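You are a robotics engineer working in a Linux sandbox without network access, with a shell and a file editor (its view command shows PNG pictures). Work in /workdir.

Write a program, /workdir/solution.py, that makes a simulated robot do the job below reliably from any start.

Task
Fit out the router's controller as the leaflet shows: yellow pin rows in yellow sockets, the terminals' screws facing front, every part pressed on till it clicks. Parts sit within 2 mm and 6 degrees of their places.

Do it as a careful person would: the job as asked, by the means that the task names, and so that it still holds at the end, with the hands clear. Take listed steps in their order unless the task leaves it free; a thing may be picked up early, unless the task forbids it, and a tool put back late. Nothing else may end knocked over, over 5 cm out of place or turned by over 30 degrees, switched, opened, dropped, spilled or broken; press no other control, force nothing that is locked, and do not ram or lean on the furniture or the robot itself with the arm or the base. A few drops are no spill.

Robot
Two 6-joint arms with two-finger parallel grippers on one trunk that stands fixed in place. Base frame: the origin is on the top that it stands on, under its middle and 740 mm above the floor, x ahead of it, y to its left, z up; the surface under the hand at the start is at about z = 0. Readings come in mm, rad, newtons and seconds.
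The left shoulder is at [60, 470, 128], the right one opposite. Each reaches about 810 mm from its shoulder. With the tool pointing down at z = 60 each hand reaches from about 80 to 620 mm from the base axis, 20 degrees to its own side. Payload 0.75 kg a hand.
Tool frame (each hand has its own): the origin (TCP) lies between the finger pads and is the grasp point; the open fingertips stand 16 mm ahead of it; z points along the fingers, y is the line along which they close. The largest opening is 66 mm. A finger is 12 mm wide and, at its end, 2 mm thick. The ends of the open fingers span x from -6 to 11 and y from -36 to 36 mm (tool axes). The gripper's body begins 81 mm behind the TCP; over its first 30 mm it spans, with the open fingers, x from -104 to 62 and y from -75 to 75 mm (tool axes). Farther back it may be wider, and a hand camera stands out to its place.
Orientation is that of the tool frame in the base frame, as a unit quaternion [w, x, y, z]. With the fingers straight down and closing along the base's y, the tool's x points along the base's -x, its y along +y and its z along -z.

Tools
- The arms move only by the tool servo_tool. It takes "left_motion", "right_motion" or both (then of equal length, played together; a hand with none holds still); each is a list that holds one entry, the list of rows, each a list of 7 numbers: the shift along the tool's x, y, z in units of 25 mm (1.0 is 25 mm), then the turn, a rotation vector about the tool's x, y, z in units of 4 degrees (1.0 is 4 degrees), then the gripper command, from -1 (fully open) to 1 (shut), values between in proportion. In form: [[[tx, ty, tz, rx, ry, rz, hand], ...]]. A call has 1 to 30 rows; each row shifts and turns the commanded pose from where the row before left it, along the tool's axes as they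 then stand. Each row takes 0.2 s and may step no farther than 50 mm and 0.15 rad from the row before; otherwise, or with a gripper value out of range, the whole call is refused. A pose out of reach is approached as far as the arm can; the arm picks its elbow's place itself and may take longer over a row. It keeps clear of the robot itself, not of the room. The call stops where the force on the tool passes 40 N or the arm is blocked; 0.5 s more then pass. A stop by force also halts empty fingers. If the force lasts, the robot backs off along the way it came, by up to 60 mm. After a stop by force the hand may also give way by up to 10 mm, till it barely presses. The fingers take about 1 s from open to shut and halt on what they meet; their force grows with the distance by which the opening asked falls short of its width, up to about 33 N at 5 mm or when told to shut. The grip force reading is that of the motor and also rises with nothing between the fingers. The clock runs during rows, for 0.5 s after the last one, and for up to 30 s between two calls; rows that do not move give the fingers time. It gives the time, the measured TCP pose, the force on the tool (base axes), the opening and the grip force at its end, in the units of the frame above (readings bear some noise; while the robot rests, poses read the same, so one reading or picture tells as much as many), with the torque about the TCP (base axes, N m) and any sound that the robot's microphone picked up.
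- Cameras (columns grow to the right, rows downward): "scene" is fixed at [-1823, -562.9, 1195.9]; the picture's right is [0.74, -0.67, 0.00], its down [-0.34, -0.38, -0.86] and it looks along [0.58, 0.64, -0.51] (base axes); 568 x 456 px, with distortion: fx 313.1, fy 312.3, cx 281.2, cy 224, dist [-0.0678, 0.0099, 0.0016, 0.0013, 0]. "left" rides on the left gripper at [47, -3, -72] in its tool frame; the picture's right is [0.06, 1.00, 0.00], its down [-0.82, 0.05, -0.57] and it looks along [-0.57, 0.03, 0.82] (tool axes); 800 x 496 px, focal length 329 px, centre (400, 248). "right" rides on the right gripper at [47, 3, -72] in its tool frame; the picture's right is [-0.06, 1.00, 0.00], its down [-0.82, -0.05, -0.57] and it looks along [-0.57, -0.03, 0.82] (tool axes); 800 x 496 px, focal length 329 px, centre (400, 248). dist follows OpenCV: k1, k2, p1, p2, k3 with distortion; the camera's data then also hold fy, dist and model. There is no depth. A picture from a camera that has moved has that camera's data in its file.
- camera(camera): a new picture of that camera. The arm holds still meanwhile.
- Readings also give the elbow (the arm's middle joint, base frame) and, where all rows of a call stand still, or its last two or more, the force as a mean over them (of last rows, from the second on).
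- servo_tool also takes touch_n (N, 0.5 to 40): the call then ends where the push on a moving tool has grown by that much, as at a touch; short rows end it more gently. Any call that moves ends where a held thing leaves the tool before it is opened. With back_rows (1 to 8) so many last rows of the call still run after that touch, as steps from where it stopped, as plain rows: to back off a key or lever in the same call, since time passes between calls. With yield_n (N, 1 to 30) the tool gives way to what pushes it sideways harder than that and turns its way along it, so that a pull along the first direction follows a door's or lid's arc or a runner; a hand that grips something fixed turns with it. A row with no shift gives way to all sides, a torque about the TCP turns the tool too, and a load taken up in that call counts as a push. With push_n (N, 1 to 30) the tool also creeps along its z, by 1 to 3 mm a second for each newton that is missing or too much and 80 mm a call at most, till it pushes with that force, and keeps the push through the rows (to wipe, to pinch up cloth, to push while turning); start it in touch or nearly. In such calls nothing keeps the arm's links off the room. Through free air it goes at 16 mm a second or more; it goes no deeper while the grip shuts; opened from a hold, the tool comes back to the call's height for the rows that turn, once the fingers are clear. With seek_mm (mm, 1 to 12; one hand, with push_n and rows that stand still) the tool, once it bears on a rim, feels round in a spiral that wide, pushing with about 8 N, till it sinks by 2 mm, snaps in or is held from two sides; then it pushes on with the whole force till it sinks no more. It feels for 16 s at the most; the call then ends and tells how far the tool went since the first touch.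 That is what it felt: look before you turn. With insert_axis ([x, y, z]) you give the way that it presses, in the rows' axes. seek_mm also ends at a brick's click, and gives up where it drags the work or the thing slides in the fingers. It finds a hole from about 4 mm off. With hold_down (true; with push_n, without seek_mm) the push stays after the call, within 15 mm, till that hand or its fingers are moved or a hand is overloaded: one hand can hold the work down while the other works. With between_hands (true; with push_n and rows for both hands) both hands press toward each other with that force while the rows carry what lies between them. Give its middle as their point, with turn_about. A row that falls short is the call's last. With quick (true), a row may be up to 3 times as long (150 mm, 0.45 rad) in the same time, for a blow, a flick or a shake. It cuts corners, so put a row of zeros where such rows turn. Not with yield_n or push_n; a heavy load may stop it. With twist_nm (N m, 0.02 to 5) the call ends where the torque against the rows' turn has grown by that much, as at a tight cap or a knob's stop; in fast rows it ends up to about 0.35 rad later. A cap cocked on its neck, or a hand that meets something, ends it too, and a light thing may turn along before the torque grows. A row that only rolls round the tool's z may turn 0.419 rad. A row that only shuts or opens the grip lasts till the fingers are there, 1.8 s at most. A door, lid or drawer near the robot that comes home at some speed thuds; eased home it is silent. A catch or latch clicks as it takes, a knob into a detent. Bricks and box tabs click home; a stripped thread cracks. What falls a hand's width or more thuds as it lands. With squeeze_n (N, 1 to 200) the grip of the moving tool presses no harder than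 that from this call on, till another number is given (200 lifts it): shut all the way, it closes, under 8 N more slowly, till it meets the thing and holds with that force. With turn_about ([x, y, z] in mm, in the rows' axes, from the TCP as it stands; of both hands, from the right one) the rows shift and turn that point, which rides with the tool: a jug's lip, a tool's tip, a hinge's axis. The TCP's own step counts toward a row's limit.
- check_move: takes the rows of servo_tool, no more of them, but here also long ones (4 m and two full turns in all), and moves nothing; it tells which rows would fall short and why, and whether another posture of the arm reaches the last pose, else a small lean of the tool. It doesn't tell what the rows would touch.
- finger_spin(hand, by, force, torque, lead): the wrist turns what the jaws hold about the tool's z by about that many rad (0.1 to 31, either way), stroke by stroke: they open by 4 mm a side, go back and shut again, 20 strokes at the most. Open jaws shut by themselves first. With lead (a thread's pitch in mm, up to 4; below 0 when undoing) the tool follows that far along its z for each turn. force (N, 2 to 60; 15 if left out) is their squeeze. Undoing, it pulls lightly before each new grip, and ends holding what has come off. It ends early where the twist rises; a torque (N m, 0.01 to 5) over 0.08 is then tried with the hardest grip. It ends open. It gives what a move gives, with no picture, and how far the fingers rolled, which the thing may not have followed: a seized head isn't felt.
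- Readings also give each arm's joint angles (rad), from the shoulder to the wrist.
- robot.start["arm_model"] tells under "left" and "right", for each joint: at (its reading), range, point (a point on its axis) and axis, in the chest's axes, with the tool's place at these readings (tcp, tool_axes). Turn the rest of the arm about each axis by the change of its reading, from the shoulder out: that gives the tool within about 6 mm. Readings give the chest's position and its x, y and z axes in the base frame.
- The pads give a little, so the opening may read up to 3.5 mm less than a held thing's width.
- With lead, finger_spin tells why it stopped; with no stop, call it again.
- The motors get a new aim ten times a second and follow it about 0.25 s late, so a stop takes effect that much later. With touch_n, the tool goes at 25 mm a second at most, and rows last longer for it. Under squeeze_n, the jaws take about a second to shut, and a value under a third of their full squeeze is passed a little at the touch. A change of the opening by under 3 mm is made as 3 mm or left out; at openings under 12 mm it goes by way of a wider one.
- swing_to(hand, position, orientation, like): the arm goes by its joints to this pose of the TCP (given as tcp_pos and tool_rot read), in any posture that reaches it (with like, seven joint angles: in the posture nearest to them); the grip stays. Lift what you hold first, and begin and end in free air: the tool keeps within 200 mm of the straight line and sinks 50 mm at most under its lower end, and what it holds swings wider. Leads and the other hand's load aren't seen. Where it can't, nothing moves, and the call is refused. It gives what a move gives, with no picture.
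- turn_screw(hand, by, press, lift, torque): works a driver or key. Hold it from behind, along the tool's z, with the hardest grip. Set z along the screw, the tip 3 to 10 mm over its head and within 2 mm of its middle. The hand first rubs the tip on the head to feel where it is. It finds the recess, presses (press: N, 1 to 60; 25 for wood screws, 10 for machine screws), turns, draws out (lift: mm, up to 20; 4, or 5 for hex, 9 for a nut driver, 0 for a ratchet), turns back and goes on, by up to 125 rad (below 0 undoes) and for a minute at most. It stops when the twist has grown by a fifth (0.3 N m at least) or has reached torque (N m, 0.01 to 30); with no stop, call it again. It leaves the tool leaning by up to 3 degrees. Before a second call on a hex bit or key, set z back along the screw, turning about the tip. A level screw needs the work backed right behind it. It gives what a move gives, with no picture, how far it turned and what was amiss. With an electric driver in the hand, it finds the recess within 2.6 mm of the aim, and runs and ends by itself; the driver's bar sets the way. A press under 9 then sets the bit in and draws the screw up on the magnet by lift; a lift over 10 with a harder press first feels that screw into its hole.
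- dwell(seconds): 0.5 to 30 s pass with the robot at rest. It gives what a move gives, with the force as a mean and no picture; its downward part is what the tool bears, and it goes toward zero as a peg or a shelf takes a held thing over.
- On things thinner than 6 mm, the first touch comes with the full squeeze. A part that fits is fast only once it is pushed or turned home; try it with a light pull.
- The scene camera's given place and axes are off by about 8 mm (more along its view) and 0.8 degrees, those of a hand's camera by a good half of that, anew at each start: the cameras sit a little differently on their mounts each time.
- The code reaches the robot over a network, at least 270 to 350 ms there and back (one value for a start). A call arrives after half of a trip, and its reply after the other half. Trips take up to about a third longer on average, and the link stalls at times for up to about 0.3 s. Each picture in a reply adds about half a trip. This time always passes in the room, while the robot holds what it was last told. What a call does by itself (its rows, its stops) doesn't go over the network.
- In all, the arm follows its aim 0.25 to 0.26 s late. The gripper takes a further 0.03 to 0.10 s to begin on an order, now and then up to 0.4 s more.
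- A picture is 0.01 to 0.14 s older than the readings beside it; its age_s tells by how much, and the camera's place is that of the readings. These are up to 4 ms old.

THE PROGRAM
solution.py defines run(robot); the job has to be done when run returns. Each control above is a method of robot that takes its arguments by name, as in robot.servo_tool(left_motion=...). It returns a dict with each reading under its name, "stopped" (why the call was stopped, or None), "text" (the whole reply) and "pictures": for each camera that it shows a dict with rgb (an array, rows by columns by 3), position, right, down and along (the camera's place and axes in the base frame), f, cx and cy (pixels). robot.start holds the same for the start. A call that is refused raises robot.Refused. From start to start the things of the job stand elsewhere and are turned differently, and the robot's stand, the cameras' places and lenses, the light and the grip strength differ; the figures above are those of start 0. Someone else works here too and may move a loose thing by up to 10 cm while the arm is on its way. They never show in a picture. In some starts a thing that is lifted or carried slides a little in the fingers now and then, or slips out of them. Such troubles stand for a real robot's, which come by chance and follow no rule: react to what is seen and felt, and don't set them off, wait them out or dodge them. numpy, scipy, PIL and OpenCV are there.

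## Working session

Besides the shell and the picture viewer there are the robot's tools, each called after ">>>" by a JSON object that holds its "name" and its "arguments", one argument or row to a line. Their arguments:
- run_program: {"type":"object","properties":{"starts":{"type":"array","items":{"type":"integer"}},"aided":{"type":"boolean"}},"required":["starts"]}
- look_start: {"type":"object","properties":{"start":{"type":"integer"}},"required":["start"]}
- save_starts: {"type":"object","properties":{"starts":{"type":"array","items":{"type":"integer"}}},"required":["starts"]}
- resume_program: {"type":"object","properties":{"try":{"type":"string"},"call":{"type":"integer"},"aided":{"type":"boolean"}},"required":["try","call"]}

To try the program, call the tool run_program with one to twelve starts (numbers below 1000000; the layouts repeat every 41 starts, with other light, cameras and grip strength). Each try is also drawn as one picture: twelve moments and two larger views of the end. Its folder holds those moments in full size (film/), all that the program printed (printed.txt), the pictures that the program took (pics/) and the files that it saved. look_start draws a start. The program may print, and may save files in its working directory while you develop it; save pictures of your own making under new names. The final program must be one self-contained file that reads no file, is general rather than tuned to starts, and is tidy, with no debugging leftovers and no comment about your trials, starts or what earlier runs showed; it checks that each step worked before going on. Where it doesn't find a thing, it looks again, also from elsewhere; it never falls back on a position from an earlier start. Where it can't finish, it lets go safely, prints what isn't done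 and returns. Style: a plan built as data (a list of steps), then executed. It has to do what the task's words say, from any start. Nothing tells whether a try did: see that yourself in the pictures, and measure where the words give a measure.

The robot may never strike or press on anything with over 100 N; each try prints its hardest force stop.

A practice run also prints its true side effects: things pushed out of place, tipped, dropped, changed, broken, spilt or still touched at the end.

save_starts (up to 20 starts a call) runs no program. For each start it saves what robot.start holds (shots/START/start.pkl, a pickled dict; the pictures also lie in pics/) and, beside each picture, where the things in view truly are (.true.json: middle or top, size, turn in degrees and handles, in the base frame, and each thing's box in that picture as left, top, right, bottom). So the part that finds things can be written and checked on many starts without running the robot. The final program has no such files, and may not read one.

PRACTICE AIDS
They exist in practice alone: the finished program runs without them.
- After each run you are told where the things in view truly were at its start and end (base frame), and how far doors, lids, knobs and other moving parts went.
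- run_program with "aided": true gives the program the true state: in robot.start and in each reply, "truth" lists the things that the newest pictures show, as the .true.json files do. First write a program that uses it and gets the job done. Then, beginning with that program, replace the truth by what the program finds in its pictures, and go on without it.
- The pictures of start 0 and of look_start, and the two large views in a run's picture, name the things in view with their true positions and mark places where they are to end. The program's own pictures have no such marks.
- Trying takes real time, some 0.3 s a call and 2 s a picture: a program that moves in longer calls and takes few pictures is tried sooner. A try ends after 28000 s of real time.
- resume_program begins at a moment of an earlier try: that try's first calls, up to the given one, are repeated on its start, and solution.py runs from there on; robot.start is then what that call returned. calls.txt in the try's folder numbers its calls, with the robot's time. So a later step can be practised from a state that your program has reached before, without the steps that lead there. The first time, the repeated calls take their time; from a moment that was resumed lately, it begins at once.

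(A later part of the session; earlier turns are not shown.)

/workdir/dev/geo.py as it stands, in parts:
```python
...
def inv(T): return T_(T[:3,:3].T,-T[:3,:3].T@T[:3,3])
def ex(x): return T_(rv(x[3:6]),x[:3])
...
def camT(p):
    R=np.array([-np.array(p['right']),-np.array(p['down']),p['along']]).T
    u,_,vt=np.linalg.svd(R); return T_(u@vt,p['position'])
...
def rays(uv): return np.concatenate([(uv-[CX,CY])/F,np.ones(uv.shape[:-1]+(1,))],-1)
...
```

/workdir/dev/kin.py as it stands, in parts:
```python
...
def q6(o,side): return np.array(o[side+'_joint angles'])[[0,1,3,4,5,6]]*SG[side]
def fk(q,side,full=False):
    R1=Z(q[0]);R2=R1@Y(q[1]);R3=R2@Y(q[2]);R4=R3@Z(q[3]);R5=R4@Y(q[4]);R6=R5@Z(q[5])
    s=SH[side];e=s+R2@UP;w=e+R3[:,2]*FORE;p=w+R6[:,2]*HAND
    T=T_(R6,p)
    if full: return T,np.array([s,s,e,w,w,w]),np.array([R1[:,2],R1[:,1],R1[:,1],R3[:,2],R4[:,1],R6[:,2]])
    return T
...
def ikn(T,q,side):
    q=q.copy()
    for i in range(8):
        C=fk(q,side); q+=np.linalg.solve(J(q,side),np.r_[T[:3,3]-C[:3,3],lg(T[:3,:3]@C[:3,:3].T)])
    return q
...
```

```bash
cd /workdir/dev; cat > t11.py <<'E'
# triangulate hand-picked points: crop coordinates from t7 pictures
from kin import *
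L=pickle.load(open('../runs/006_start1/log.pkl','rb'))
x,MM=pickle.load(open('cal1.pkl','rb'))
def cam(e):
    side=e['side'];k=0 if side=='right' else 12
    q=ikn(camT(e['pic'])@inv(MM[side]),q6(e['last'],side),side);y=x[k:]
    return fk(q+y[:6]*.01,side)@MM[side]@ex(np.r_[y[6:9],y[9:12]*.01])
def tri(obs):
    A=np.zeros((3,3));b=np.zeros(3)
    for i,u,v in obs:
        C=cam(L[i]);d=C[:3,:3]@rays(np.array([u,v],float));d/=np.linalg.norm(d);M=np.eye(3)-np.outer(d,d);A+=M;b+=M@C[:3,3]
    return np.linalg.solve(A,b)
def on(i,u,v,z):
    C=cam(L[i]);d=C[:3,:3]@rays(np.array([u,v],float));return C[:3,3]+d*(z-C[2,3])/d[2]
def px(o,tile0,sc,X,Y): return o[0]+(X-tile0[0]+.5)/sc-.5,o[1]+(Y-tile0[1]+.5)/sc-.5
def show(name,i,o,t0,sc,z,pts):
    P=np.array([on(i,*px(o,t0,sc,*p),z) for p in pts]);d=P[1,:2]-P[0,:2];d/=np.linalg.norm(d);R=np.array([d,[-d[1],d[0]]])
    print(name,P[0],np.degrees(np.arctan2(d[1],d[0])).round(1));print(((P[:,:2]-P[0,:2])@R.T).T)
show('mod pcb',89,(324,235),(1050,0),3.5,20,[(1204,92),(1241,471),(1423,447),(1351,75),(1344,94),(1356,93),(1418,412),(1401,414)])
show('mod can',89,(324,235),(1050,0),3.5,26,[(1225,108),(1247,306),(1378,293),(1341,97)])
show('motor top',117,(340,259),(936,312),3,32,[(987,395),(1168,376),(1179,470),(997,493),(1007,424),(1034,422),(1037,456),(1010,459),(1127,410),(1156,407)])
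show('power',197,(354,248),(624,936),3,21.5,[(701,1070),(796,1070),(797,1181),(699,1181),(851,1112),(851,1129)])
show('relay',187,(361,263),(1248,624),3,16,[(1299,793),(1441,793),(1446,897),(1296,897),(1317,744),(1421,744),(1308,781),(1326,781)])
show('drv2',139,(345,254),(400,800),4,14,[(497,922),(690,991),(493,941),(504,899),(521,951),(655,997),(480,1061),(611,1110),(510,979),(541,851),(707,904)])
show('drv',42,(344,259),(400,0),4,15,[(451,181),(610,336),(627,316),(468,163),(561,69),(718,211)])
show('cover',184,(205,106),(1200,800),1,2.5,[(1394,841),(1217,1116),(1508,907),(1397,853),(1495,910),(1461,919),(1234,1111),(1346,1181),(1374,1004),(1346,1004),(1401,1004)])
show('collar',184,(205,106),(1200,800),1,15,[(1360,950),(1318,1018),(1388,1060),(1428,990),(1361,957),(1326,1016),(1386,1052),(1421,992)])
E
python3 t11.py
```

```text
mod pcb [349.19 148.2   20.  ] 140.5
[[ 0.   43.78 43.86 -0.21  2.36  2.4  40.44 40.41]
 [ 0.    0.   17.8  17.57 16.34 17.76 17.96 16.25]]
mod can [342.91 150.54  26.  ] 140.6
[[ 0.   23.35 23.7   0.21]
 [ 0.   -0.   13.11 12.95]]
motor top [283.63 144.35  32.  ] -81.8
[[  0.    22.78  22.8    0.25   2.18   5.54   5.53   2.19  17.2   20.84]
 [  0.     0.   -11.66 -12.07  -3.84  -3.94  -8.13  -8.14  -3.68  -3.69]]
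power [236.01 -22.57  21.5 ] -32.3
[[  0.    14.31  13.9    0.14  22.18  22.01]
 [  0.     0.   -17.44 -17.4   -6.9   -9.59]]
relay [134.1  -21.82  16.  ] 28.0
[[  0.    19.57  19.41  -0.02   2.36  17.14   1.2    3.69]
 [  0.     0.   -14.32 -14.25   7.38   7.4    1.76   1.77]]
drv2 [331.01  15.14  14.  ] -170.7
[[  0.    20.86   0.52  -0.43   3.59  17.87   4.67  18.05   3.83   0.82  19.22]
 [  0.     0.    -2.13   2.72  -2.12  -1.89 -14.3  -14.22  -5.37   9.48   9.93]]
drv [292.03 240.81  15.  ] 169.0
[[ 0.   20.54 20.48 -0.03  0.13 20.23]
 [ 0.    0.    2.34  2.29 14.82 15.1 ]]
cover [  -3.02 -242.87    2.5 ] -33.7
[[  0.   193.59  -0.21   6.06   5.94  22.51 186.73 185.95  95.78 104.36  87.45]
 [  0.     0.    85.04   5.9   78.77  62.93   6.59  80.31  43.32  28.93  57.28]]
collar [  69.3  -266.53   15.  ] -33.4
[[ 0.   44.49 44.13 -0.28  3.17 41.33 41.05  2.75]
 [ 0.    0.   45.15 45.27  2.62  3.22 42.03 42.38]]
```

```bash
mkdir -p /workdir/dev/src; cd /workdir/dev/src; cat > a_geo.py <<'E'
import numpy as np
import cv2
from scipy.spatial.transform import Rotation

# ---------------------------------------------------------------- geometry (mm, rad)

EYE = np.eye(3)
UP = np.array([0., 0., 1.])
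DOWN = np.diag([-1., 1., -1.])


def rot(v):
    return cv2.Rodrigues(np.asarray(v, float))[0]


def rotvec(R):
    return Rotation.from_matrix(R[:3, :3]).as_rotvec()


def rx(deg):
    return rot([np.radians(deg), 0, 0])


def ry(deg):
    return rot([0, np.radians(deg), 0])


def rz(deg):
    return rot([0, 0, np.radians(deg)])


def pose(R=EYE, p=(0, 0, 0)):
    T = np.eye(4)
    T[:3, :3] = R[:3, :3]
    T[:3, 3] = p
    return T


def shift(x=0., y=0., z=0.):
    return pose(EYE, (x, y, z))


def inv(T):
    return pose(T[:3, :3].T, -T[:3, :3].T @ T[:3, 3])


def step(x):
    return pose(rot(x[3:6]), x[:3])


def unstep(T):
    return np.r_[T[:3, 3], rotvec(T)]


def apply(T, P):
    return np.asarray(P) @ T[:3, :3].T + T[:3, 3]


def norm(v):
    return np.linalg.norm(v, axis=-1)


def unit(v):
    return v / np.maximum(norm(v), 1e-9)[..., None]


def gap(A, B):
    """Distance (mm) and angle (degrees) between two poses."""
    return norm(A[:3, 3] - B[:3, 3]), np.degrees(norm(rotvec(A[:3, :3].T @ B[:3, :3])))


def blend(A, B, t):
    return A @ step(t * unstep(inv(A) @ B))


def square_up(R):
    u, _, vt = np.linalg.svd(R)
    return u @ vt


# ---------------------------------------------------------------- arm kinematics

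SHOULDER = {'left': np.array([60., 470., 128.]), 'right': np.array([60., -470., 128.])}
UPPER, FORE, HAND = np.array([60., 0., 300.]), 300., 199.8
LOW = np.array([-3.05, -1.81, 0.04, -3.05, 0.1, -3.05])
HIGH = np.array([3.05, 1.22, 3.1, 3.05, 2.19, 3.05])


def about_z(a):
    c, s = np.cos(a), np.sin(a)
    return np.array([[c, -s, 0], [s, c, 0], [0, 0, 1]])


def about_y(a):
    c, s = np.cos(a), np.sin(a)
    return np.array([[c, 0, s], [0, 1, 0], [-s, 0, c]])


def chain(side, q):
    """Tool pose, and a point on and the direction of each joint's axis."""
    R1 = about_z(q[0])
    R2 = R1 @ about_y(q[1])
    R3 = R2 @ about_y(q[2])
    R4 = R3 @ about_z(q[3])
    R6 = R4 @ about_y(q[4]) @ about_z(q[5])
    s = SHOULDER[side]
    e = s + R2 @ UPPER
    w = e + R3[:, 2] * FORE
    return (pose(R6, w + R6[:, 2] * HAND), np.array([s, s, e, w, w, w]),
            np.array([UP, R1[:, 1], R1[:, 1], R3[:, 2], R4[:, 1], R6[:, 2]]))


def forward(side, q):
    return chain(side, q)[0]


def inverse(side, T):
    """Joint angles (elbow up, wrist bent forward) for a tool pose, or None beyond reach."""
    d = T[:3, 3] - HAND * T[:3, 2] - SHOULDER[side]
    a, D = norm(UPPER), norm(d)
    if not 60 < D < a + FORE - 1:
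        return None
    waist, lean = np.arctan2(d[1], d[0]), np.arctan2(np.hypot(d[0], d[1]), d[2])
    upper = lean - np.arccos((a * a + D * D - FORE ** 2) / (2 * a * D)) - np.arctan2(UPPER[0], UPPER[2])
    fore = lean + np.arccos((FORE ** 2 + D * D - a * a) / (2 * FORE * D))
    W = (about_z(waist) @ about_y(fore)).T @ T[:3, :3]
    return np.array([waist, upper, fore - upper, np.arctan2(W[1, 2], W[0, 2]),
                     np.arccos(np.clip(W[2, 2], -1, 1)), np.arctan2(W[2, 1], -W[2, 0])])
E
cd ..; cat > rec.py <<'E'

# ---- dev recorder
import pickle, time
LOG=[]
class Rec:
    def __init__(s,robot): s.r=robot; s.start=robot.start; s.Refused=robot.Refused; LOG.append(dict(kind='start',o={k:v for k,v in robot.start.items() if k!='pictures'}))
    def __getattr__(s,n):
        f=getattr(s.r,n)
        def g(**k):
            t=time.time(); o=f(**k); LOG.append(dict(kind=n,args=k,o=o,real=time.time()-t)); return o
        return g
def note(**k): LOG.append(dict(kind='note',**k))
def save(): pickle.dump(LOG,open('log.pkl','wb'))
E
cat > arm0.py <<'E'

BIAS=np.array([0,-4.5,-1.5,0,0,0])*1e-3
BAND=np.array([3.5,17,10.5,5,5,4])*1e-3
SIGN={'left':np.array([-1,1,1,-1,1,-1.]),'right':np.ones(6)}
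def qR(q): return Rotation.from_quat([q[1],q[2],q[3],q[0]]).as_matrix()
class Arm:
    def __init__(s,robot,side):
        s.r=robot;s.side=side;s.read(robot.start);s.cmd=s.q.copy();s.g=-1.
    def read(s,o):
        s.o=o;s.T=pose(qR(o[s.side+'_tool_rot']),o[s.side+'_tcp_pos']);s.q=inverse(s.side,s.T)
    def swing(s,T):
        q=inverse(s.side,T);x,y,z,w=Rotation.from_matrix(T[:3,:3]).as_quat();like=np.insert(q*SIGN[s.side],2,0)
        o=s.r.swing_to(hand=s.side,position=T[:3,3].tolist(),orientation=[w,x,y,z],like=like.tolist());s.cmd=q;s.read(o);return o
    def rows(s,qs):
        out=[];A=forward(s.side,s.cmd)
        for q in qs:
            B=forward(s.side,q);d,a=gap(A,B);n=int(max(1,np.ceil(d/49),np.ceil(a/8.5)))
            for i in range(n):
                C=blend(A,B,1/(n-i));x=unstep(inv(A)@C);A=C
                out.append([*(x[:3]/25).tolist(),*(x[3:]/np.radians(4)).tolist(),s.g])
        return out
    def send(s,qs,wait=0,**k):
        rows=s.rows(qs)+[[0.]*6+[s.g]]*wait
        while rows:
            o=s.r.servo_tool(**{s.side+'_motion':[rows[:30]]},**k);rows=rows[30:]
            bad=o['stopped'] or any('out of reach' in key for key in o)
            if bad: print('!!',o['text']);break
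        s.read(o);s.cmd=s.q.copy() if bad else qs[-1];note(cmd=s.cmd,q=s.q,side=s.side);return o
    def path(s,qs,**k):
        out=[];prev=s.q;off=s.cmd-s.q
        for q in qs:
            d=q-prev;m=np.abs(d)>.0007;off=np.where(m,BIAS+BAND*np.sign(d),off);out.append(q+off);prev=q
        return s.send(out,**k)
    def joint(s,T,**k):
        q=inverse(s.side,T);n=1
        while True:
            qs=[s.q+(q-s.q)*(i+1)/n for i in range(n)];Ts=[s.T]+[forward(s.side,x) for x in qs]
            g=np.array([gap(a,b) for a,b in zip(Ts,Ts[1:])]).max(0);m=max(g[0]/42,g[1]/7.6)
            if m<=1: break
            n=int(np.ceil(n*m))
        return s.path(qs,**k)
    def line(s,T,mm=40,**k):
        d,a=gap(s.T,T);n=int(max(1,np.ceil(d/mm),np.ceil(a/7.5)))
        return s.path([inverse(s.side,blend(s.T,T,(i+1)/n)) for i in range(n)],**k)
    def grip(s,mm,**k):
        s.g=float(1-mm/33);return s.send([s.cmd],**k)
    def pic(s,tag=''):
        o=s.r.camera(camera=s.side);LOG[-1].update(tag=tag,side=s.side,last=s.o);return o
def ok(side,T):
    q=inverse(side,T);return q is not None and (q>LOW+.1).all() and (q<HIGH-[.1,.1,.1,.5,.2,.1]).all()
def view(target,yaw,tilt,dist,back=22,roll=0):
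    R=rz(yaw)@ry(-tilt)@rx(roll)@DOWN;d=R@np.array([-np.sin(np.radians(back)),0,np.cos(np.radians(back))])
    return pose(R,np.array(target,float)-d*dist-R@[47,0,-72])
E
cat > e1.py <<'E'

def run(robot):
    robot=Rec(robot);A={s:Arm(robot,s) for s in ('left','right')}
    try:
        seen={}
        def add(o):
            for t in o.get('truth') or []:
                if max(t['size'])<200 and abs(t['centre'][1])<490 and t['centre'][2]<40: seen[tuple(t['centre'])]=t
        for side,sg in (('left',1),('right',-1)):
            a=A[side]
            for k,(x,y,z,yaw,tilt) in enumerate([(430,280,280,0,0),(300,250,280,0,0),(170,250,280,0,-8),(220,300,260,-150,0),(260,170,250,-80,0)]):
                T=pose(rz(yaw*sg)@ry(-tilt)@DOWN,(x,y*sg,z))
                if k==0: a.swing(T)
                else: a.joint(T)
                add(a.pic('survey'))
            for w in (40,14,66): a.grip(w);a.pic('finger')
            a.joint(pose(DOWN,(280,380*sg,280)))
        rng=np.random.default_rng(0)
        for side,sg in (('left',1),('right',-1)):
            a=A[side]
            for t in sorted(seen.values(),key=lambda t:-sg*t['centre'][1]):
                c=np.array(t['centre'])
                if (c[1]>0)!=(sg>0): continue
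                az=np.degrees(np.arctan2(*(c-SHOULDER[side])[1::-1]));n=0
                for yaw,tilt in ((-40,0),(50,0),(0,0),(0,15),(40,15),(-40,15),(0,30)):
                    T=view(c,az+yaw,tilt,200 if t['name']=='cover' else 160)
                    if n>=2 or not ok(side,T) or (T[0,3]>400 and abs(T[1,3])<380) or np.hypot(*T[:2,3])<170: continue
                    if n==0: a.joint(shift(0,0,30)@T) if ok(side,shift(0,0,30)@T) else None
                    a.joint(T);a.pic('part');LOG[-1]['thing']=t;n+=1
                if n==0: print('no view',t)
            a.joint(pose(DOWN,(280,380*sg,280)))
        print(sorted(t['name'] for t in seen.values()))
    finally: save()
E
cat src/a_geo.py rec.py arm0.py e1.py > ../solution.py; cd ..; python3 -c "
from solution import *
for side,sg in (('left',1),('right',-1)):
  for (x,y,z,yaw,tilt) in [(430,280,280,0,0),(300,250,280,0,0),(170,250,280,0,-8),(220,300,260,-150,0),(260,170,250,-80,0)]:
    T=pose(rz(yaw*sg)@ry(-tilt)@DOWN,(x,y*sg,z));q=inverse(side,T);print(q.round(2),gap(forward(side,q),T),ok(side,T))
"
```

```text
[-0.47  0.22  1.1   0.    1.81 -0.47] (np.float64(0.0), np.float64(2.3822766179705484e-15)) True
[-0.74 -0.1   1.51  0.    1.73 -0.74] (np.float64(2.842170943040401e-14), np.float64(1.0807341154533772e-14)) True
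[-1.01 -0.32  1.73 -0.12  1.8  -1.03] (np.float64(6.355287432313019e-14), np.float64(8.240645021802396e-15)) True
[-0.82 -0.41  1.87  0.    1.68  1.8 ] (np.float64(1.3923737144427707e-13), np.float64(1.0475160721463129e-14)) True
[-0.98  0.    1.49  0.    1.64  0.41] (np.float64(5.684341886080802e-14), np.float64(1.956365724612913e-15)) True
[0.47 0.22 1.1  0.   1.81 0.47] (np.float64(0.0), np.float64(2.3822766179705484e-15)) True
[ 0.74 -0.1   1.51  0.    1.73  0.74] (np.float64(2.842170943040401e-14), np.float64(1.0807341154533772e-14)) True
[ 1.01 -0.32  1.73  0.12  1.8   1.03] (np.float64(6.355287432313019e-14), np.float64(8.240645021802396e-15)) True
[ 0.82 -0.41  1.87  0.    1.68 -1.8 ] (np.float64(1.3923737144427707e-13), np.float64(1.0475160721463129e-14)) True
[ 0.98  0.    1.49  0.    1.64 -0.41] (np.float64(5.684341886080802e-14), np.float64(1.956365724612913e-15)) True
```

>>> {"name": "run_program", "arguments": {
  "starts": [0,2,3,4,5,6],
  "aided": true
}}

```text
start 0: the program ran to its end; ended at 163 s after 101 calls; force stops 0; side effects: none; picture: runs/007_start0/film.png
truly, at the start (base frame, mm): stepper driver middle [301.0, 189.0, 17.0], turned 155.0 degrees; stepper driver middle [348.0, 289.0, 11.0], turned 14.0 degrees; cover middle [237.0, -287.0, 8.0], turned 105.0 degrees; fan middle [80.0, -313.0, 14.0], turned 92.0 degrees; controller leaflet middle [488.0, -112.0, 133.0], turned -101.0 degrees
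truly, at the end (base frame, mm): stepper driver middle [213.0, 148.0, 17.0], turned -86.0 degrees; fuse middle [324.0, -64.0, 2.0], turned -171.0 degrees; motor terminal middle [275.0, 127.0, 21.0], turned -53.0 degrees; power terminal middle [154.0, 85.0, 14.0], turned -40.0 degrees; cover middle [237.0, -287.0, 8.0], turned 105.0 degrees; fan middle [80.0, -313.0, 14.0], turned 92.0 degrees; heel post middle [285.0, -630.0, 31.0], turned -90.0 degrees; controller leaflet middle [488.0, -112.0, 133.0], turned -101.0 degrees; heel post middle [285.0, -690.0, 31.0], turned -90.0 degrees
!! time: 53.1
left_tcp_pos: [93.1, 346.6, 108.6]
left_tool_rot: [0.002, 0.86, 0.51, -0.001]
left_force: [1.0, -2.1, 3.3]
left_moment: [0.27, -0.03, 0.03]
left_opening: 66.0
left_grip_force: 0.2
left_joint angles: [1.307, -0.756, 0.0, 2.594, 0.0, 1.302, -0.764]
left_elbow: [17.9, 627.1, 386.9]
left hand out of reach, approached as far as the arm can: row 1 (row 1: the arm would meet the robot's body; short by 27.0 mm and 0.035 rad)
right_tcp_pos: [278.1, -379.6, 276.8]
right_tool_rot: [-0.005, 0.001, 1.0, -0.002]
right_force: [5.9, 3.3, 2.3]
right_moment: [0.12, -0.23, 0.01]
right_opening: 65.5
right_grip_force: 0.1
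right_joint angles: [0.393, -0.386, 0.0, 1.796, 0.002, 1.744, 0.393]
right_elbow: [7.0, -492.0, 427.9]
left joints allow a turn about the tool's z of: [2.269, -3.84]
chest position: [-0.0, -0.0, 128.0]
chest axes: [[1.0, 0.0, 0.0], [0.0, 1.0, 0.0], [0.0, 0.0, 1.0]]
!! time: 54.7
left_tcp_pos: [92.6, 346.7, 107.8]
left_tool_rot: [0.002, 0.854, 0.521, -0.001]
left_force: [1.5, 1.5, 5.0]
left_moment: [0.26, 0.09, -0.02]
left_opening: 66.0
left_grip_force: 0.0
left_joint angles: [1.311, -0.756, 0.0, 2.595, 0.0, 1.299, -0.735]
left_elbow: [17.9, 627.1, 386.9]
left hand out of reach, approached as far as the arm can: row 1 (row 1: the arm would meet the robot's body; short by 5.0 mm and 0.105 rad)
right_tcp_pos: [277.9, -379.7, 276.7]
right_tool_rot: [-0.005, 0.001, 1.0, -0.002]
right_force: [4.6, 2.7, 0.7]
right_moment: [0.08, -0.18, 0.02]
right_opening: 65.5
right_grip_force: 0.0
right_joint angles: [0.393, -0.386, 0.0, 1.796, 0.002, 1.744, 0.393]
right_elbow: [7.0, -492.0, 427.9]
left joints allow a turn about the tool's z of: [2.269, -3.665]
chest position: [-0.0, -0.0, 128.0]
chest axes: [[1.0, 0.0, 0.0], [0.0, 1.0, 0.0], [0.0, 0.0, 1.0]]
['cover', 'fan', 'fuse', 'motor terminal', 'motor terminal', 'motor terminal', 'power terminal', 'processor module', 'relay', 'speed knob', 'stepper driver', 'stepper driver', 'stepper driver']

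start 2: the program ran to its end; ended at 148 s after 91 calls; force stops 0; side effects: none; picture: runs/007_start2/film.png
truly, at the start (base frame, mm): stepper driver middle [303.0, 145.0, 17.0], turned 0.0 degrees; stepper driver middle [375.0, 198.0, 7.0], turned 176.0 degrees; stepper driver middle [395.0, 157.0, 11.0], turned -150.0 degrees; processor module middle [140.0, 141.0, 8.0], turned -131.0 degrees; motor terminal middle [303.0, 105.0, 21.0], turned -83.0 degrees; motor terminal middle [257.0, 193.0, 21.0], turned -65.0 degrees; motor terminal middle [231.0, 137.0, 21.0], turned -60.0 degrees; cover middle [223.0, -286.0, 8.0], turned 7.0 degrees; fan middle [396.0, -263.0, 14.0], turned 132.0 degrees; controller leaflet middle [560.0, -71.0, 133.0], turned -88.0 degrees
truly, at the end (base frame, mm): stepper driver middle [303.0, 145.0, 17.0], turned 0.0 degrees; stepper driver middle [395.0, 157.0, 11.0], turned -150.0 degrees; processor module middle [140.0, 141.0, 8.0], turned -131.0 degrees; motor terminal middle [303.0, 105.0, 21.0], turned -83.0 degrees; motor terminal middle [257.0, 193.0, 21.0], turned -65.0 degrees; motor terminal middle [231.0, 137.0, 21.0], turned -60.0 degrees; cover middle [223.0, -286.0, 8.0], turned 7.0 degrees; fan middle [396.0, -263.0, 14.0], turned 132.0 degrees; speed knob middle [439.0, -369.0, 9.0], turned 159.0 degrees; stop pin middle [280.0, -658.0, 26.0], turned -90.0 degrees; rest button middle [225.0, -658.0, 21.0], turned -90.0 degrees; heel post middle [335.0, -680.0, 31.0], turned -90.0 degrees; stop pin middle [280.0, -710.0, 26.0], turned -90.0 degrees; rest button middle [225.0, -710.0, 21.0], turned -90.0 degrees; heel post middle [335.0, -740.0, 31.0], turned -90.0 degrees
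no view {'name': 'fuse', 'centre': [103.0, 48.0, 2.0], 'size': [19.0, 5.0, 19.0], 'yaw': -158.0, 'tilt': 87, 'foot_top_z': [-1.0, 6.0]}
no view {'name': 'power terminal', 'centre': [120.0, -43.0, 6.0], 'size': [17.0, 12.0, 22.0], 'yaw': 38.0, 'tilt': 90, 'foot_top_z': [0.0, 12.0]}
['cover', 'fan', 'fuse', 'motor terminal', 'motor terminal', 'motor terminal', 'power terminal', 'processor module', 'relay', 'speed knob', 'stepper driver', 'stepper driver', 'stepper driver']

start 3: the program ran to its end; ended at 156 s after 99 calls; force stops 0; side effects: none; picture: runs/007_start3/film.png
truly, at the start (base frame, mm): stepper driver middle [435.0, 281.0, 11.0], turned 23.0 degrees; processor module middle [345.0, 264.0, 18.0], turned 5.0 degrees; relay middle [417.0, 310.0, 8.0], turned -107.0 degrees; fuse middle [318.0, 354.0, 2.0], turned 91.0 degrees; motor terminal middle [254.0, 245.0, 21.0], turned -123.0 degrees; motor terminal middle [310.0, 208.0, 21.0], turned -85.0 degrees; motor terminal middle [268.0, 198.0, 21.0], turned -89.0 degrees; cover middle [184.0, -283.0, 8.0], turned -137.0 degrees; fan middle [364.0, -118.0, 14.0], turned 148.0 degrees; speed knob middle [319.0, -379.0, 9.0], turned -51.0 degrees; controller leaflet middle [528.0, 5.0, 133.0], turned -89.0 degrees
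truly, at the end (base frame, mm): stepper driver middle [187.0, 39.0, 11.0], turned 160.0 degrees; stepper driver middle [160.0, 77.0, 11.0], turned -26.0 degrees; motor terminal middle [268.0, 198.0, 21.0], turned -89.0 degrees; power terminal middle [218.0, 176.0, 21.0], turned -80.0 degrees; cover middle [184.0, -283.0, 8.0], turned -137.0 degrees; fan middle [364.0, -118.0, 14.0], turned 148.0 degrees; speed knob middle [319.0, -379.0, 9.0], turned -51.0 degrees; stop pin middle [280.0, -558.0, 26.0], turned -90.0 degrees; rest button middle [225.0, -558.0, 21.0], turned -90.0 degrees; heel post middle [335.0, -580.0, 31.0], turned -90.0 degrees; stop pin middle [280.0, -610.0, 26.0], turned -90.0 degrees; rest button middle [225.0, -610.0, 21.0], turned -90.0 degrees; heel post middle [335.0, -640.0, 31.0], turned -90.0 degrees; stop pin middle [280.0, -662.0, 26.0], turned -90.0 degrees; rest button middle [225.0, -662.0, 21.0], turned -90.0 degrees
['cover', 'fan', 'fuse', 'motor terminal', 'motor terminal', 'motor terminal', 'power terminal', 'processor module', 'relay', 'speed knob', 'stepper driver', 'stepper driver', 'stepper driver']

start 4: the program ran to its end; ended at 160 s after 101 calls; force stops 0; side effects: none; picture: runs/007_start4/film.png
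truly, at the start (base frame, mm): stepper driver middle [423.0, -96.0, 11.0], turned 53.0 degrees; processor module middle [198.0, 355.0, 8.0], turned 166.0 degrees; fuse middle [395.0, -185.0, 2.0], turned 91.0 degrees; motor terminal middle [255.0, 159.0, 21.0], turned -69.0 degrees; motor terminal middle [240.0, 233.0, 21.0], turned -60.0 degrees; motor terminal middle [298.0, 156.0, 21.0], turned -66.0 degrees; power terminal middle [238.0, -47.0, 16.0], turned 127.0 degrees; cover middle [81.0, -170.0, 8.0], turned 147.0 degrees; fan middle [258.0, -272.0, 14.0], turned 131.0 degrees; speed knob middle [423.0, -320.0, 9.0], turned -128.0 degrees; controller leaflet middle [559.0, -33.0, 133.0], turned -96.0 degrees
truly, at the end (base frame, mm): stepper driver middle [145.0, 76.0, 11.0], turned -81.0 degrees; fuse middle [395.0, -185.0, 2.0], turned 91.0 degrees; motor terminal middle [255.0, 159.0, 21.0], turned -69.0 degrees; motor terminal middle [298.0, 156.0, 21.0], turned -66.0 degrees; power terminal middle [238.0, -47.0, 16.0], turned 127.0 degrees; cover middle [81.0, -170.0, 8.0], turned 147.0 degrees; fan middle [258.0, -272.0, 14.0], turned 131.0 degrees; speed knob middle [423.0, -320.0, 9.0], turned -128.0 degrees; stop pin middle [280.0, -608.0, 26.0], turned -90.0 degrees; rest button middle [225.0, -608.0, 21.0], turned -90.0 degrees; heel post middle [335.0, -630.0, 31.0], turned -90.0 degrees; stop pin middle [280.0, -660.0, 26.0], turned -90.0 degrees; rest button middle [225.0, -660.0, 21.0], turned -90.0 degrees; heel post middle [335.0, -690.0, 31.0], turned -90.0 degrees; stop pin middle [280.0, -712.0, 26.0], turned -90.0 degrees; rest button middle [225.0, -712.0, 21.0], turned -90.0 degrees
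['cover', 'fan', 'fuse', 'motor terminal', 'motor terminal', 'motor terminal', 'power terminal', 'processor module', 'relay', 'speed knob', 'stepper driver', 'stepper driver', 'stepper driver']

start 5: the program ran to its end; ended at 160 s after 101 calls; force stops 0; side effects: none; picture: runs/007_start5/film.png
truly, at the start (base frame, mm): stepper driver middle [364.0, 150.0, 17.0], turned 163.0 degrees; processor module middle [430.0, -107.0, 8.0], turned -72.0 degrees; fuse middle [309.0, -278.0, 2.0], turned 39.0 degrees; motor terminal middle [301.0, 92.0, 21.0], turned -106.0 degrees; motor terminal middle [277.0, 159.0, 21.0], turned -110.0 degrees; motor terminal middle [270.0, 109.0, 21.0], turned -90.0 degrees; power terminal middle [264.0, 10.0, 8.0], turned -145.0 degrees; cover middle [276.0, -411.0, 8.0], turned -132.0 degrees; fan middle [402.0, -247.0, 14.0], turned 14.0 degrees; controller leaflet middle [600.0, -98.0, 133.0], turned -92.0 degrees
truly, at the end (base frame, mm): stepper driver middle [225.0, -174.0, 11.0], turned -38.0 degrees; processor module middle [430.0, -107.0, 8.0], turned -72.0 degrees; relay middle [226.0, -4.0, 8.0], turned 171.0 degrees; fuse middle [309.0, -278.0, 2.0], turned 39.0 degrees; motor terminal middle [277.0, 159.0, 21.0], turned -110.0 degrees; motor terminal middle [270.0, 109.0, 21.0], turned -90.0 degrees; power terminal middle [264.0, 10.0, 8.0], turned -145.0 degrees; cover middle [276.0, -411.0, 8.0], turned -132.0 degrees; fan middle [402.0, -247.0, 14.0], turned 14.0 degrees; speed knob middle [460.0, -396.0, 9.0], turned -51.0 degrees; rest button middle [275.0, -658.0, 21.0], turned -90.0 degrees; stop pin middle [330.0, -658.0, 26.0], turned -90.0 degrees; heel post middle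 [385.0, -680.0, 31.0], turned -90.0 degrees; rest button middle [275.0, -710.0, 21.0], turned -90.0 degrees; stop pin middle [330.0, -710.0, 26.0], turned -90.0 degrees
['cover', 'fan', 'fuse', 'motor terminal', 'motor terminal', 'motor terminal', 'power terminal', 'processor module', 'relay', 'speed knob', 'stepper driver', 'stepper driver', 'stepper driver']

start 6: the program ran to its end; ended at 138 s after 91 calls; force stops 0; side effects: none; picture: runs/007_start6/film.png
truly, at the start (base frame, mm): stepper driver middle [452.0, 339.0, 11.0], turned 36.0 degrees; stepper driver middle [375.0, 236.0, 17.0], turned 8.0 degrees; stepper driver middle [421.0, 387.0, 11.0], turned 160.0 degrees; processor module middle [425.0, 248.0, 12.0], turned -36.0 degrees; relay middle [282.0, 216.0, 18.0], turned 50.0 degrees; motor terminal middle [322.0, 274.0, 21.0], turned -79.0 degrees; motor terminal middle [302.0, 339.0, 21.0], turned -101.0 degrees; motor terminal middle [358.0, 283.0, 21.0], turned -66.0 degrees; power terminal middle [269.0, 160.0, 9.0], turned 114.0 degrees; cover middle [145.0, -144.0, 8.0], turned 62.0 degrees; fan middle [427.0, 140.0, 14.0], turned -77.0 degrees; speed knob middle [441.0, -159.0, 9.0], turned 45.0 degrees; heel post middle [385.0, -530.0, 31.0], turned -90.0 degrees; stop pin middle [330.0, -560.0, 26.0], turned -90.0 degrees; heel post middle [385.0, -590.0, 31.0], turned -90.0 degrees; stop pin middle [330.0, -612.0, 26.0], turned -90.0 degrees
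truly, at the end (base frame, mm): stepper driver middle [375.0, 236.0, 17.0], turned 8.0 degrees; processor module middle [425.0, 248.0, 12.0], turned -36.0 degrees; cover middle [145.0, -144.0, 8.0], turned 62.0 degrees; fan middle [427.0, 140.0, 14.0], turned -77.0 degrees; speed knob middle [441.0, -159.0, 9.0], turned 45.0 degrees; rest button middle [275.0, -508.0, 21.0], turned -90.0 degrees; stop pin middle [330.0, -508.0, 26.0], turned -90.0 degrees; heel post middle [385.0, -530.0, 31.0], turned -90.0 degrees; rest button middle [275.0, -560.0, 21.0], turned -90.0 degrees; stop pin middle [330.0, -560.0, 26.0], turned -90.0 degrees; heel post middle [385.0, -590.0, 31.0], turned -90.0 degrees; rest button middle [275.0, -612.0, 21.0], turned -90.0 degrees; stop pin middle [330.0, -612.0, 26.0], turned -90.0 degrees
no view {'name': 'stepper driver', 'centre': [452.0, 339.0, 11.0], 'size': [15.0, 20.0, 22.0], 'yaw': 36.0, 'tilt': 180, 'foot_top_z': [0.0, 22.0]}
no view {'name': 'speed knob', 'centre': [441.0, -159.0, 9.0], 'size': [20.0, 20.0, 18.0], 'yaw': 45.0, 'tilt': 0, 'foot_top_z': [0.0, 18.0]}
['cover', 'fan', 'fuse', 'motor terminal', 'motor terminal', 'motor terminal', 'power terminal', 'processor module', 'relay', 'speed knob', 'stepper driver', 'stepper driver', 'stepper driver']
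```

```bash
cd /workdir; ls runs; du -sh runs/*; df -h . | tail -1
```

```text
002_start1
003_start1
004_start1
005_start1
006_start1
007_start0
007_start2
007_start3
007_start4
007_start5
007_start6
1.4M	runs/002_start1
7.4M	runs/003_start1
16M	runs/004_start1
100M	runs/005_start1
94M	runs/006_start1
71M	runs/007_start0
66M	runs/007_start2
71M	runs/007_start3
76M	runs/007_start4
75M	runs/007_start5
72M	runs/007_start6
/dev/vda        252G  2.6G   79G   4% /
```

```bash
cd /workdir/dev; cat > lv.py <<'E'
#!/usr/bin/env python3
# lv.py run out scale cols sel[:x0,y0,x1,y1[:gamma]] ...  sel = log index, or tag name (all with the tag)
import sys,cv2,numpy as np,pickle,glob
def tile(ims,cols):
    H=max(i.shape[0] for i in ims);W=max(i.shape[1] for i in ims)
    o=np.zeros(((len(ims)+cols-1)//cols*H,cols*W,3),np.uint8)
    for k,i in enumerate(ims): o[k//cols*H:k//cols*H+i.shape[0],k%cols*W:k%cols*W+i.shape[1]]=i
    return o
def load(r): return pickle.load(open(glob.glob(f'/workdir/runs/{r}*/log.pkl')[0],'rb'))
def rgb(e): return e['pic']['rgb'] if 'pic' in e else list(e['o']['pictures'].values())[0]['rgb']
if __name__=='__main__':
    L=load(sys.argv[1]);sc=float(sys.argv[3]);cols=int(sys.argv[4]);ims=[]
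    for a in sys.argv[5:]:
      sel,*c=a.split(':')
      for i in ([int(sel)] if sel.isdigit() else [i for i,e in enumerate(L) if e['kind']=='camera' and (e.get('tag')==sel or sel=='all')]):
        im=rgb(L[i])[::-1,::-1,::-1].copy()
        if len(c)>1: im=(255*(im/255.)**float(c[1])).astype(np.uint8)
        if c and c[0]:
            x0,y0,x1,y1=map(int,c[0].split(','));im=im[y0:y1,x0:x1]
        im=cv2.resize(im,None,fx=sc,fy=sc,interpolation=cv2.INTER_CUBIC if sc>=1 else cv2.INTER_AREA)
        cv2.putText(im,f"{i} {L[i].get('tag','')}",(4,20),0,.55,(0,255,255),1)
        ims.append(im)
    cv2.imwrite('/tmp/v/'+sys.argv[2]+'.png',tile(ims,cols))
E
python3 lv.py 007_start2 a .66 3 survey 13 16; python3 - <<'E'
from lv import *
L=load('007_start2')
t=0
for i,e in enumerate(L[:32]):
    if 'o' in e: print(i,e['kind'],e['o'].get('time'),round(e.get('real',0),2),e['o'].get('left_opening'),len(e.get('args',{}).get('left_motion',[[]])[0]))
print(sum(e.get('real',0) for e in L))
print(L[1]['o']['text'])
e=L[2]['o']['pictures']['left'];print({k:v for k,v in e.items() if k!='rgb'})
E
```

```text
0 start 0.0 0 66.0 0
1 swing_to 1.4 0.73 66.0 0
2 camera None 1.49 None 0
3 servo_tool 3.5 0.87 66.0 4
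5 camera None 0.91 None 0
6 servo_tool 5.7 1.06 66.0 4
8 camera None 1.17 None 0
9 servo_tool 11.1 2.43 66.0 20
11 camera None 1.16 None 0
12 servo_tool 14.5 1.98 66.0 10
14 camera None 0.88 None 0
15 servo_tool 16.4 0.93 40.0 1
17 camera None 1.24 None 0
18 servo_tool 18.5 0.94 14.0 1
20 camera None 0.94 None 0
21 servo_tool 20.6 0.93 66.0 1
23 camera None 0.94 None 0
24 servo_tool 24.2 2.0 66.0 11
26 swing_to 25.7 1.1 66.0 0
27 camera None 0.88 None 0
28 servo_tool 27.9 1.13 66.0 0
30 camera None 0.95 None 0
31 servo_tool 30.1 1.05 66.0 0
105.7190854549408
time: 1.4
left_tcp_pos: [429.4, 278.1, 272.4]
left_tool_rot: [-0.009, 0.0, 1.0, 0.002]
left_force: [-7.1, 3.4, -5.0]
left_moment: [-0.06, -0.13, 0.03]
left_opening: 66.0
left_grip_force: 0.0
left_joint angles: [0.476, 0.232, 0.0, 1.117, 0.005, 1.81, 0.476]
left_elbow: [172.9, 412.0, 406.1]
right_tcp_pos: [299.3, -189.1, 261.5]
right_tool_rot: [-0.004, -0.001, 1.0, -0.002]
right_force: [2.1, 2.5, 3.5]
right_moment: [-0.18, 0.05, -0.01]
right_opening: 66.0
right_grip_force: 0.1
right_joint angles: [0.864, 0.045, 0.0, 1.403, 0.003, 1.702, 0.86]
right_elbow: [107.9, -414.0, 425.1]
chest position: [0.2, 0.1, 127.9]
chest axes: [[1.0, 0.0, 0.0], [0.0, 1.0, 0.0], [0.0, 0.0, 1.0]]
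{'position': array([383.8, 275.5, 344.6]), 'right': array([-0.06  ,  0.9982,  0.0041]), 'down': array([0.8262, 0.0474, 0.5613]), 'along': array([ 0.5602,  0.037 , -0.8275]), 'f': 329.2, 'cx': 400.0, 'cy': 248.0, 'age_s': 0.055}Traceback (most recent call last):
  File "/workdir/dev/lv.py", line 16, in <module>
    im=rgb(L[i])[::-1,::-1,::-1].copy()
       ~~~^^^^^^
  File "/workdir/dev/lv.py", line 10, in rgb
    def rgb(e): return e['pic']['rgb'] if 'pic' in e else list(e['o']['pictures'].values())[0]['rgb']
                                                               ~^^^^^
KeyError: 'o'
```

View /tmp/v/a.png

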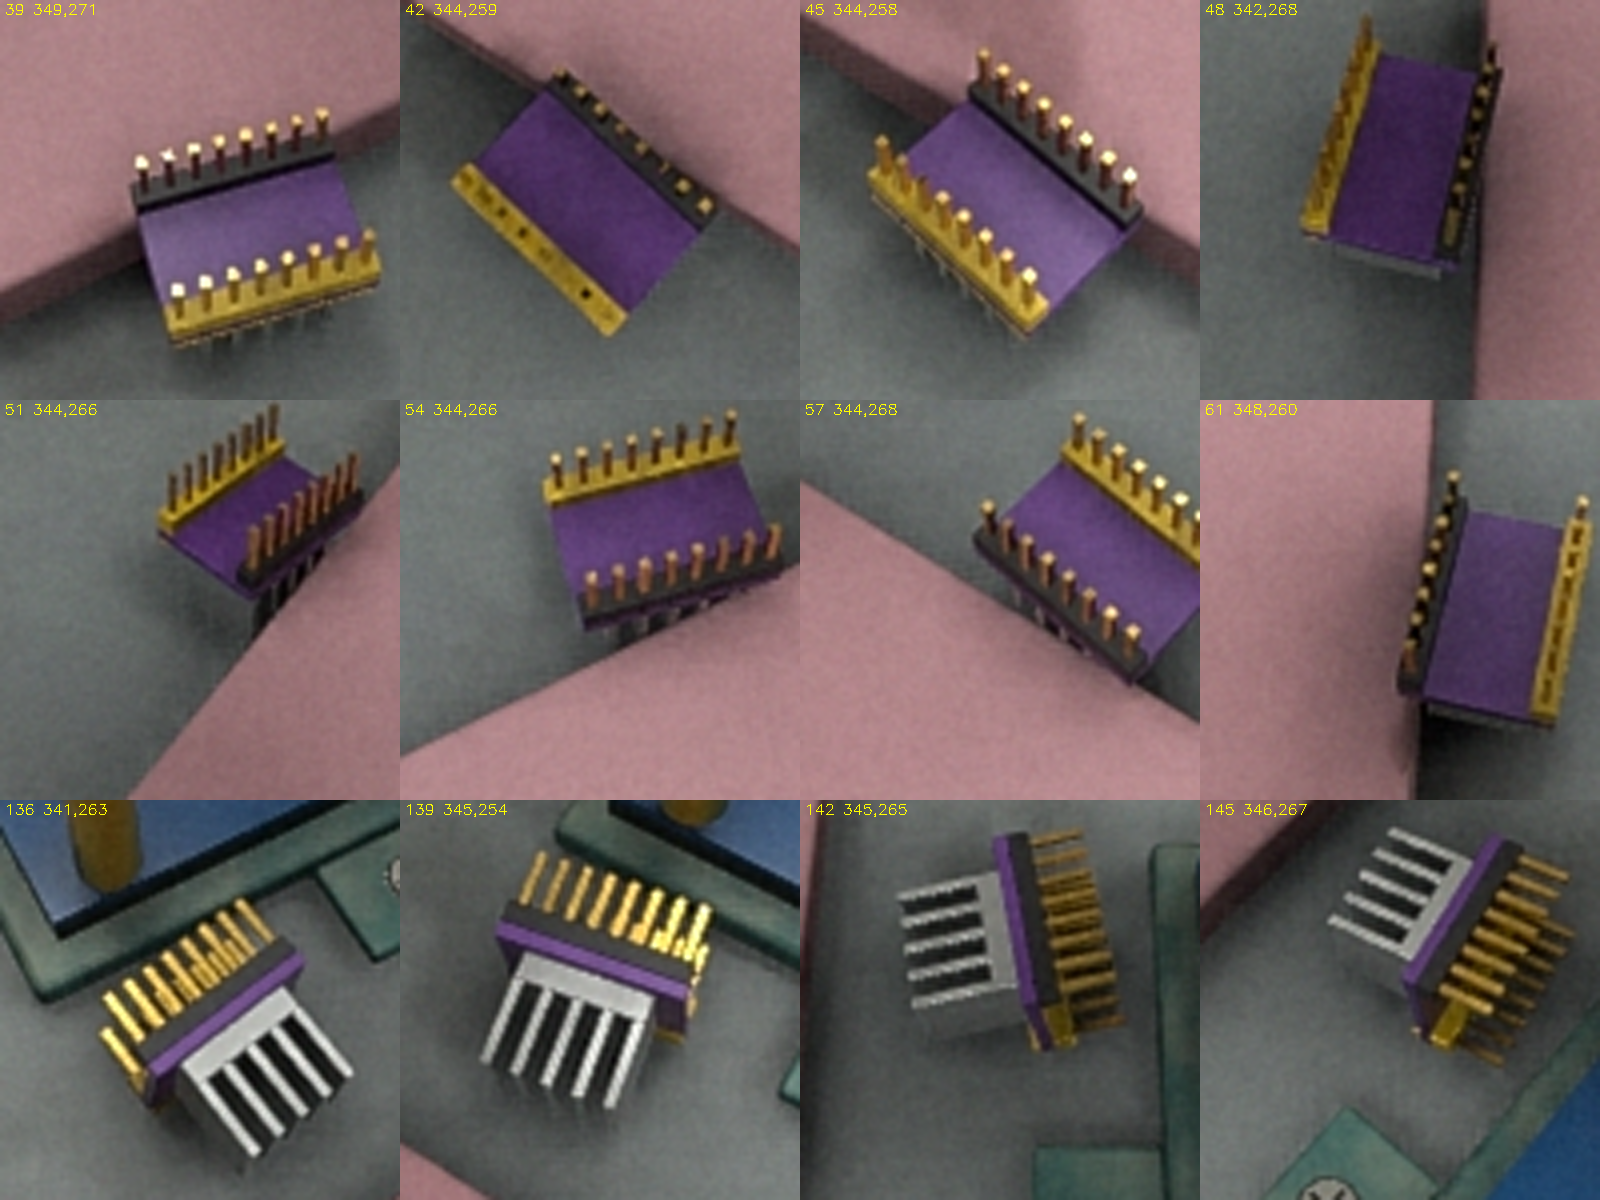

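```bash
cd /workdir/dev; python3 lv.py 007_start2 a .66 3 survey 17 20;  python3 lv.py 007_start5 b .66 3 survey 17 20
```

```text
(no output)
```

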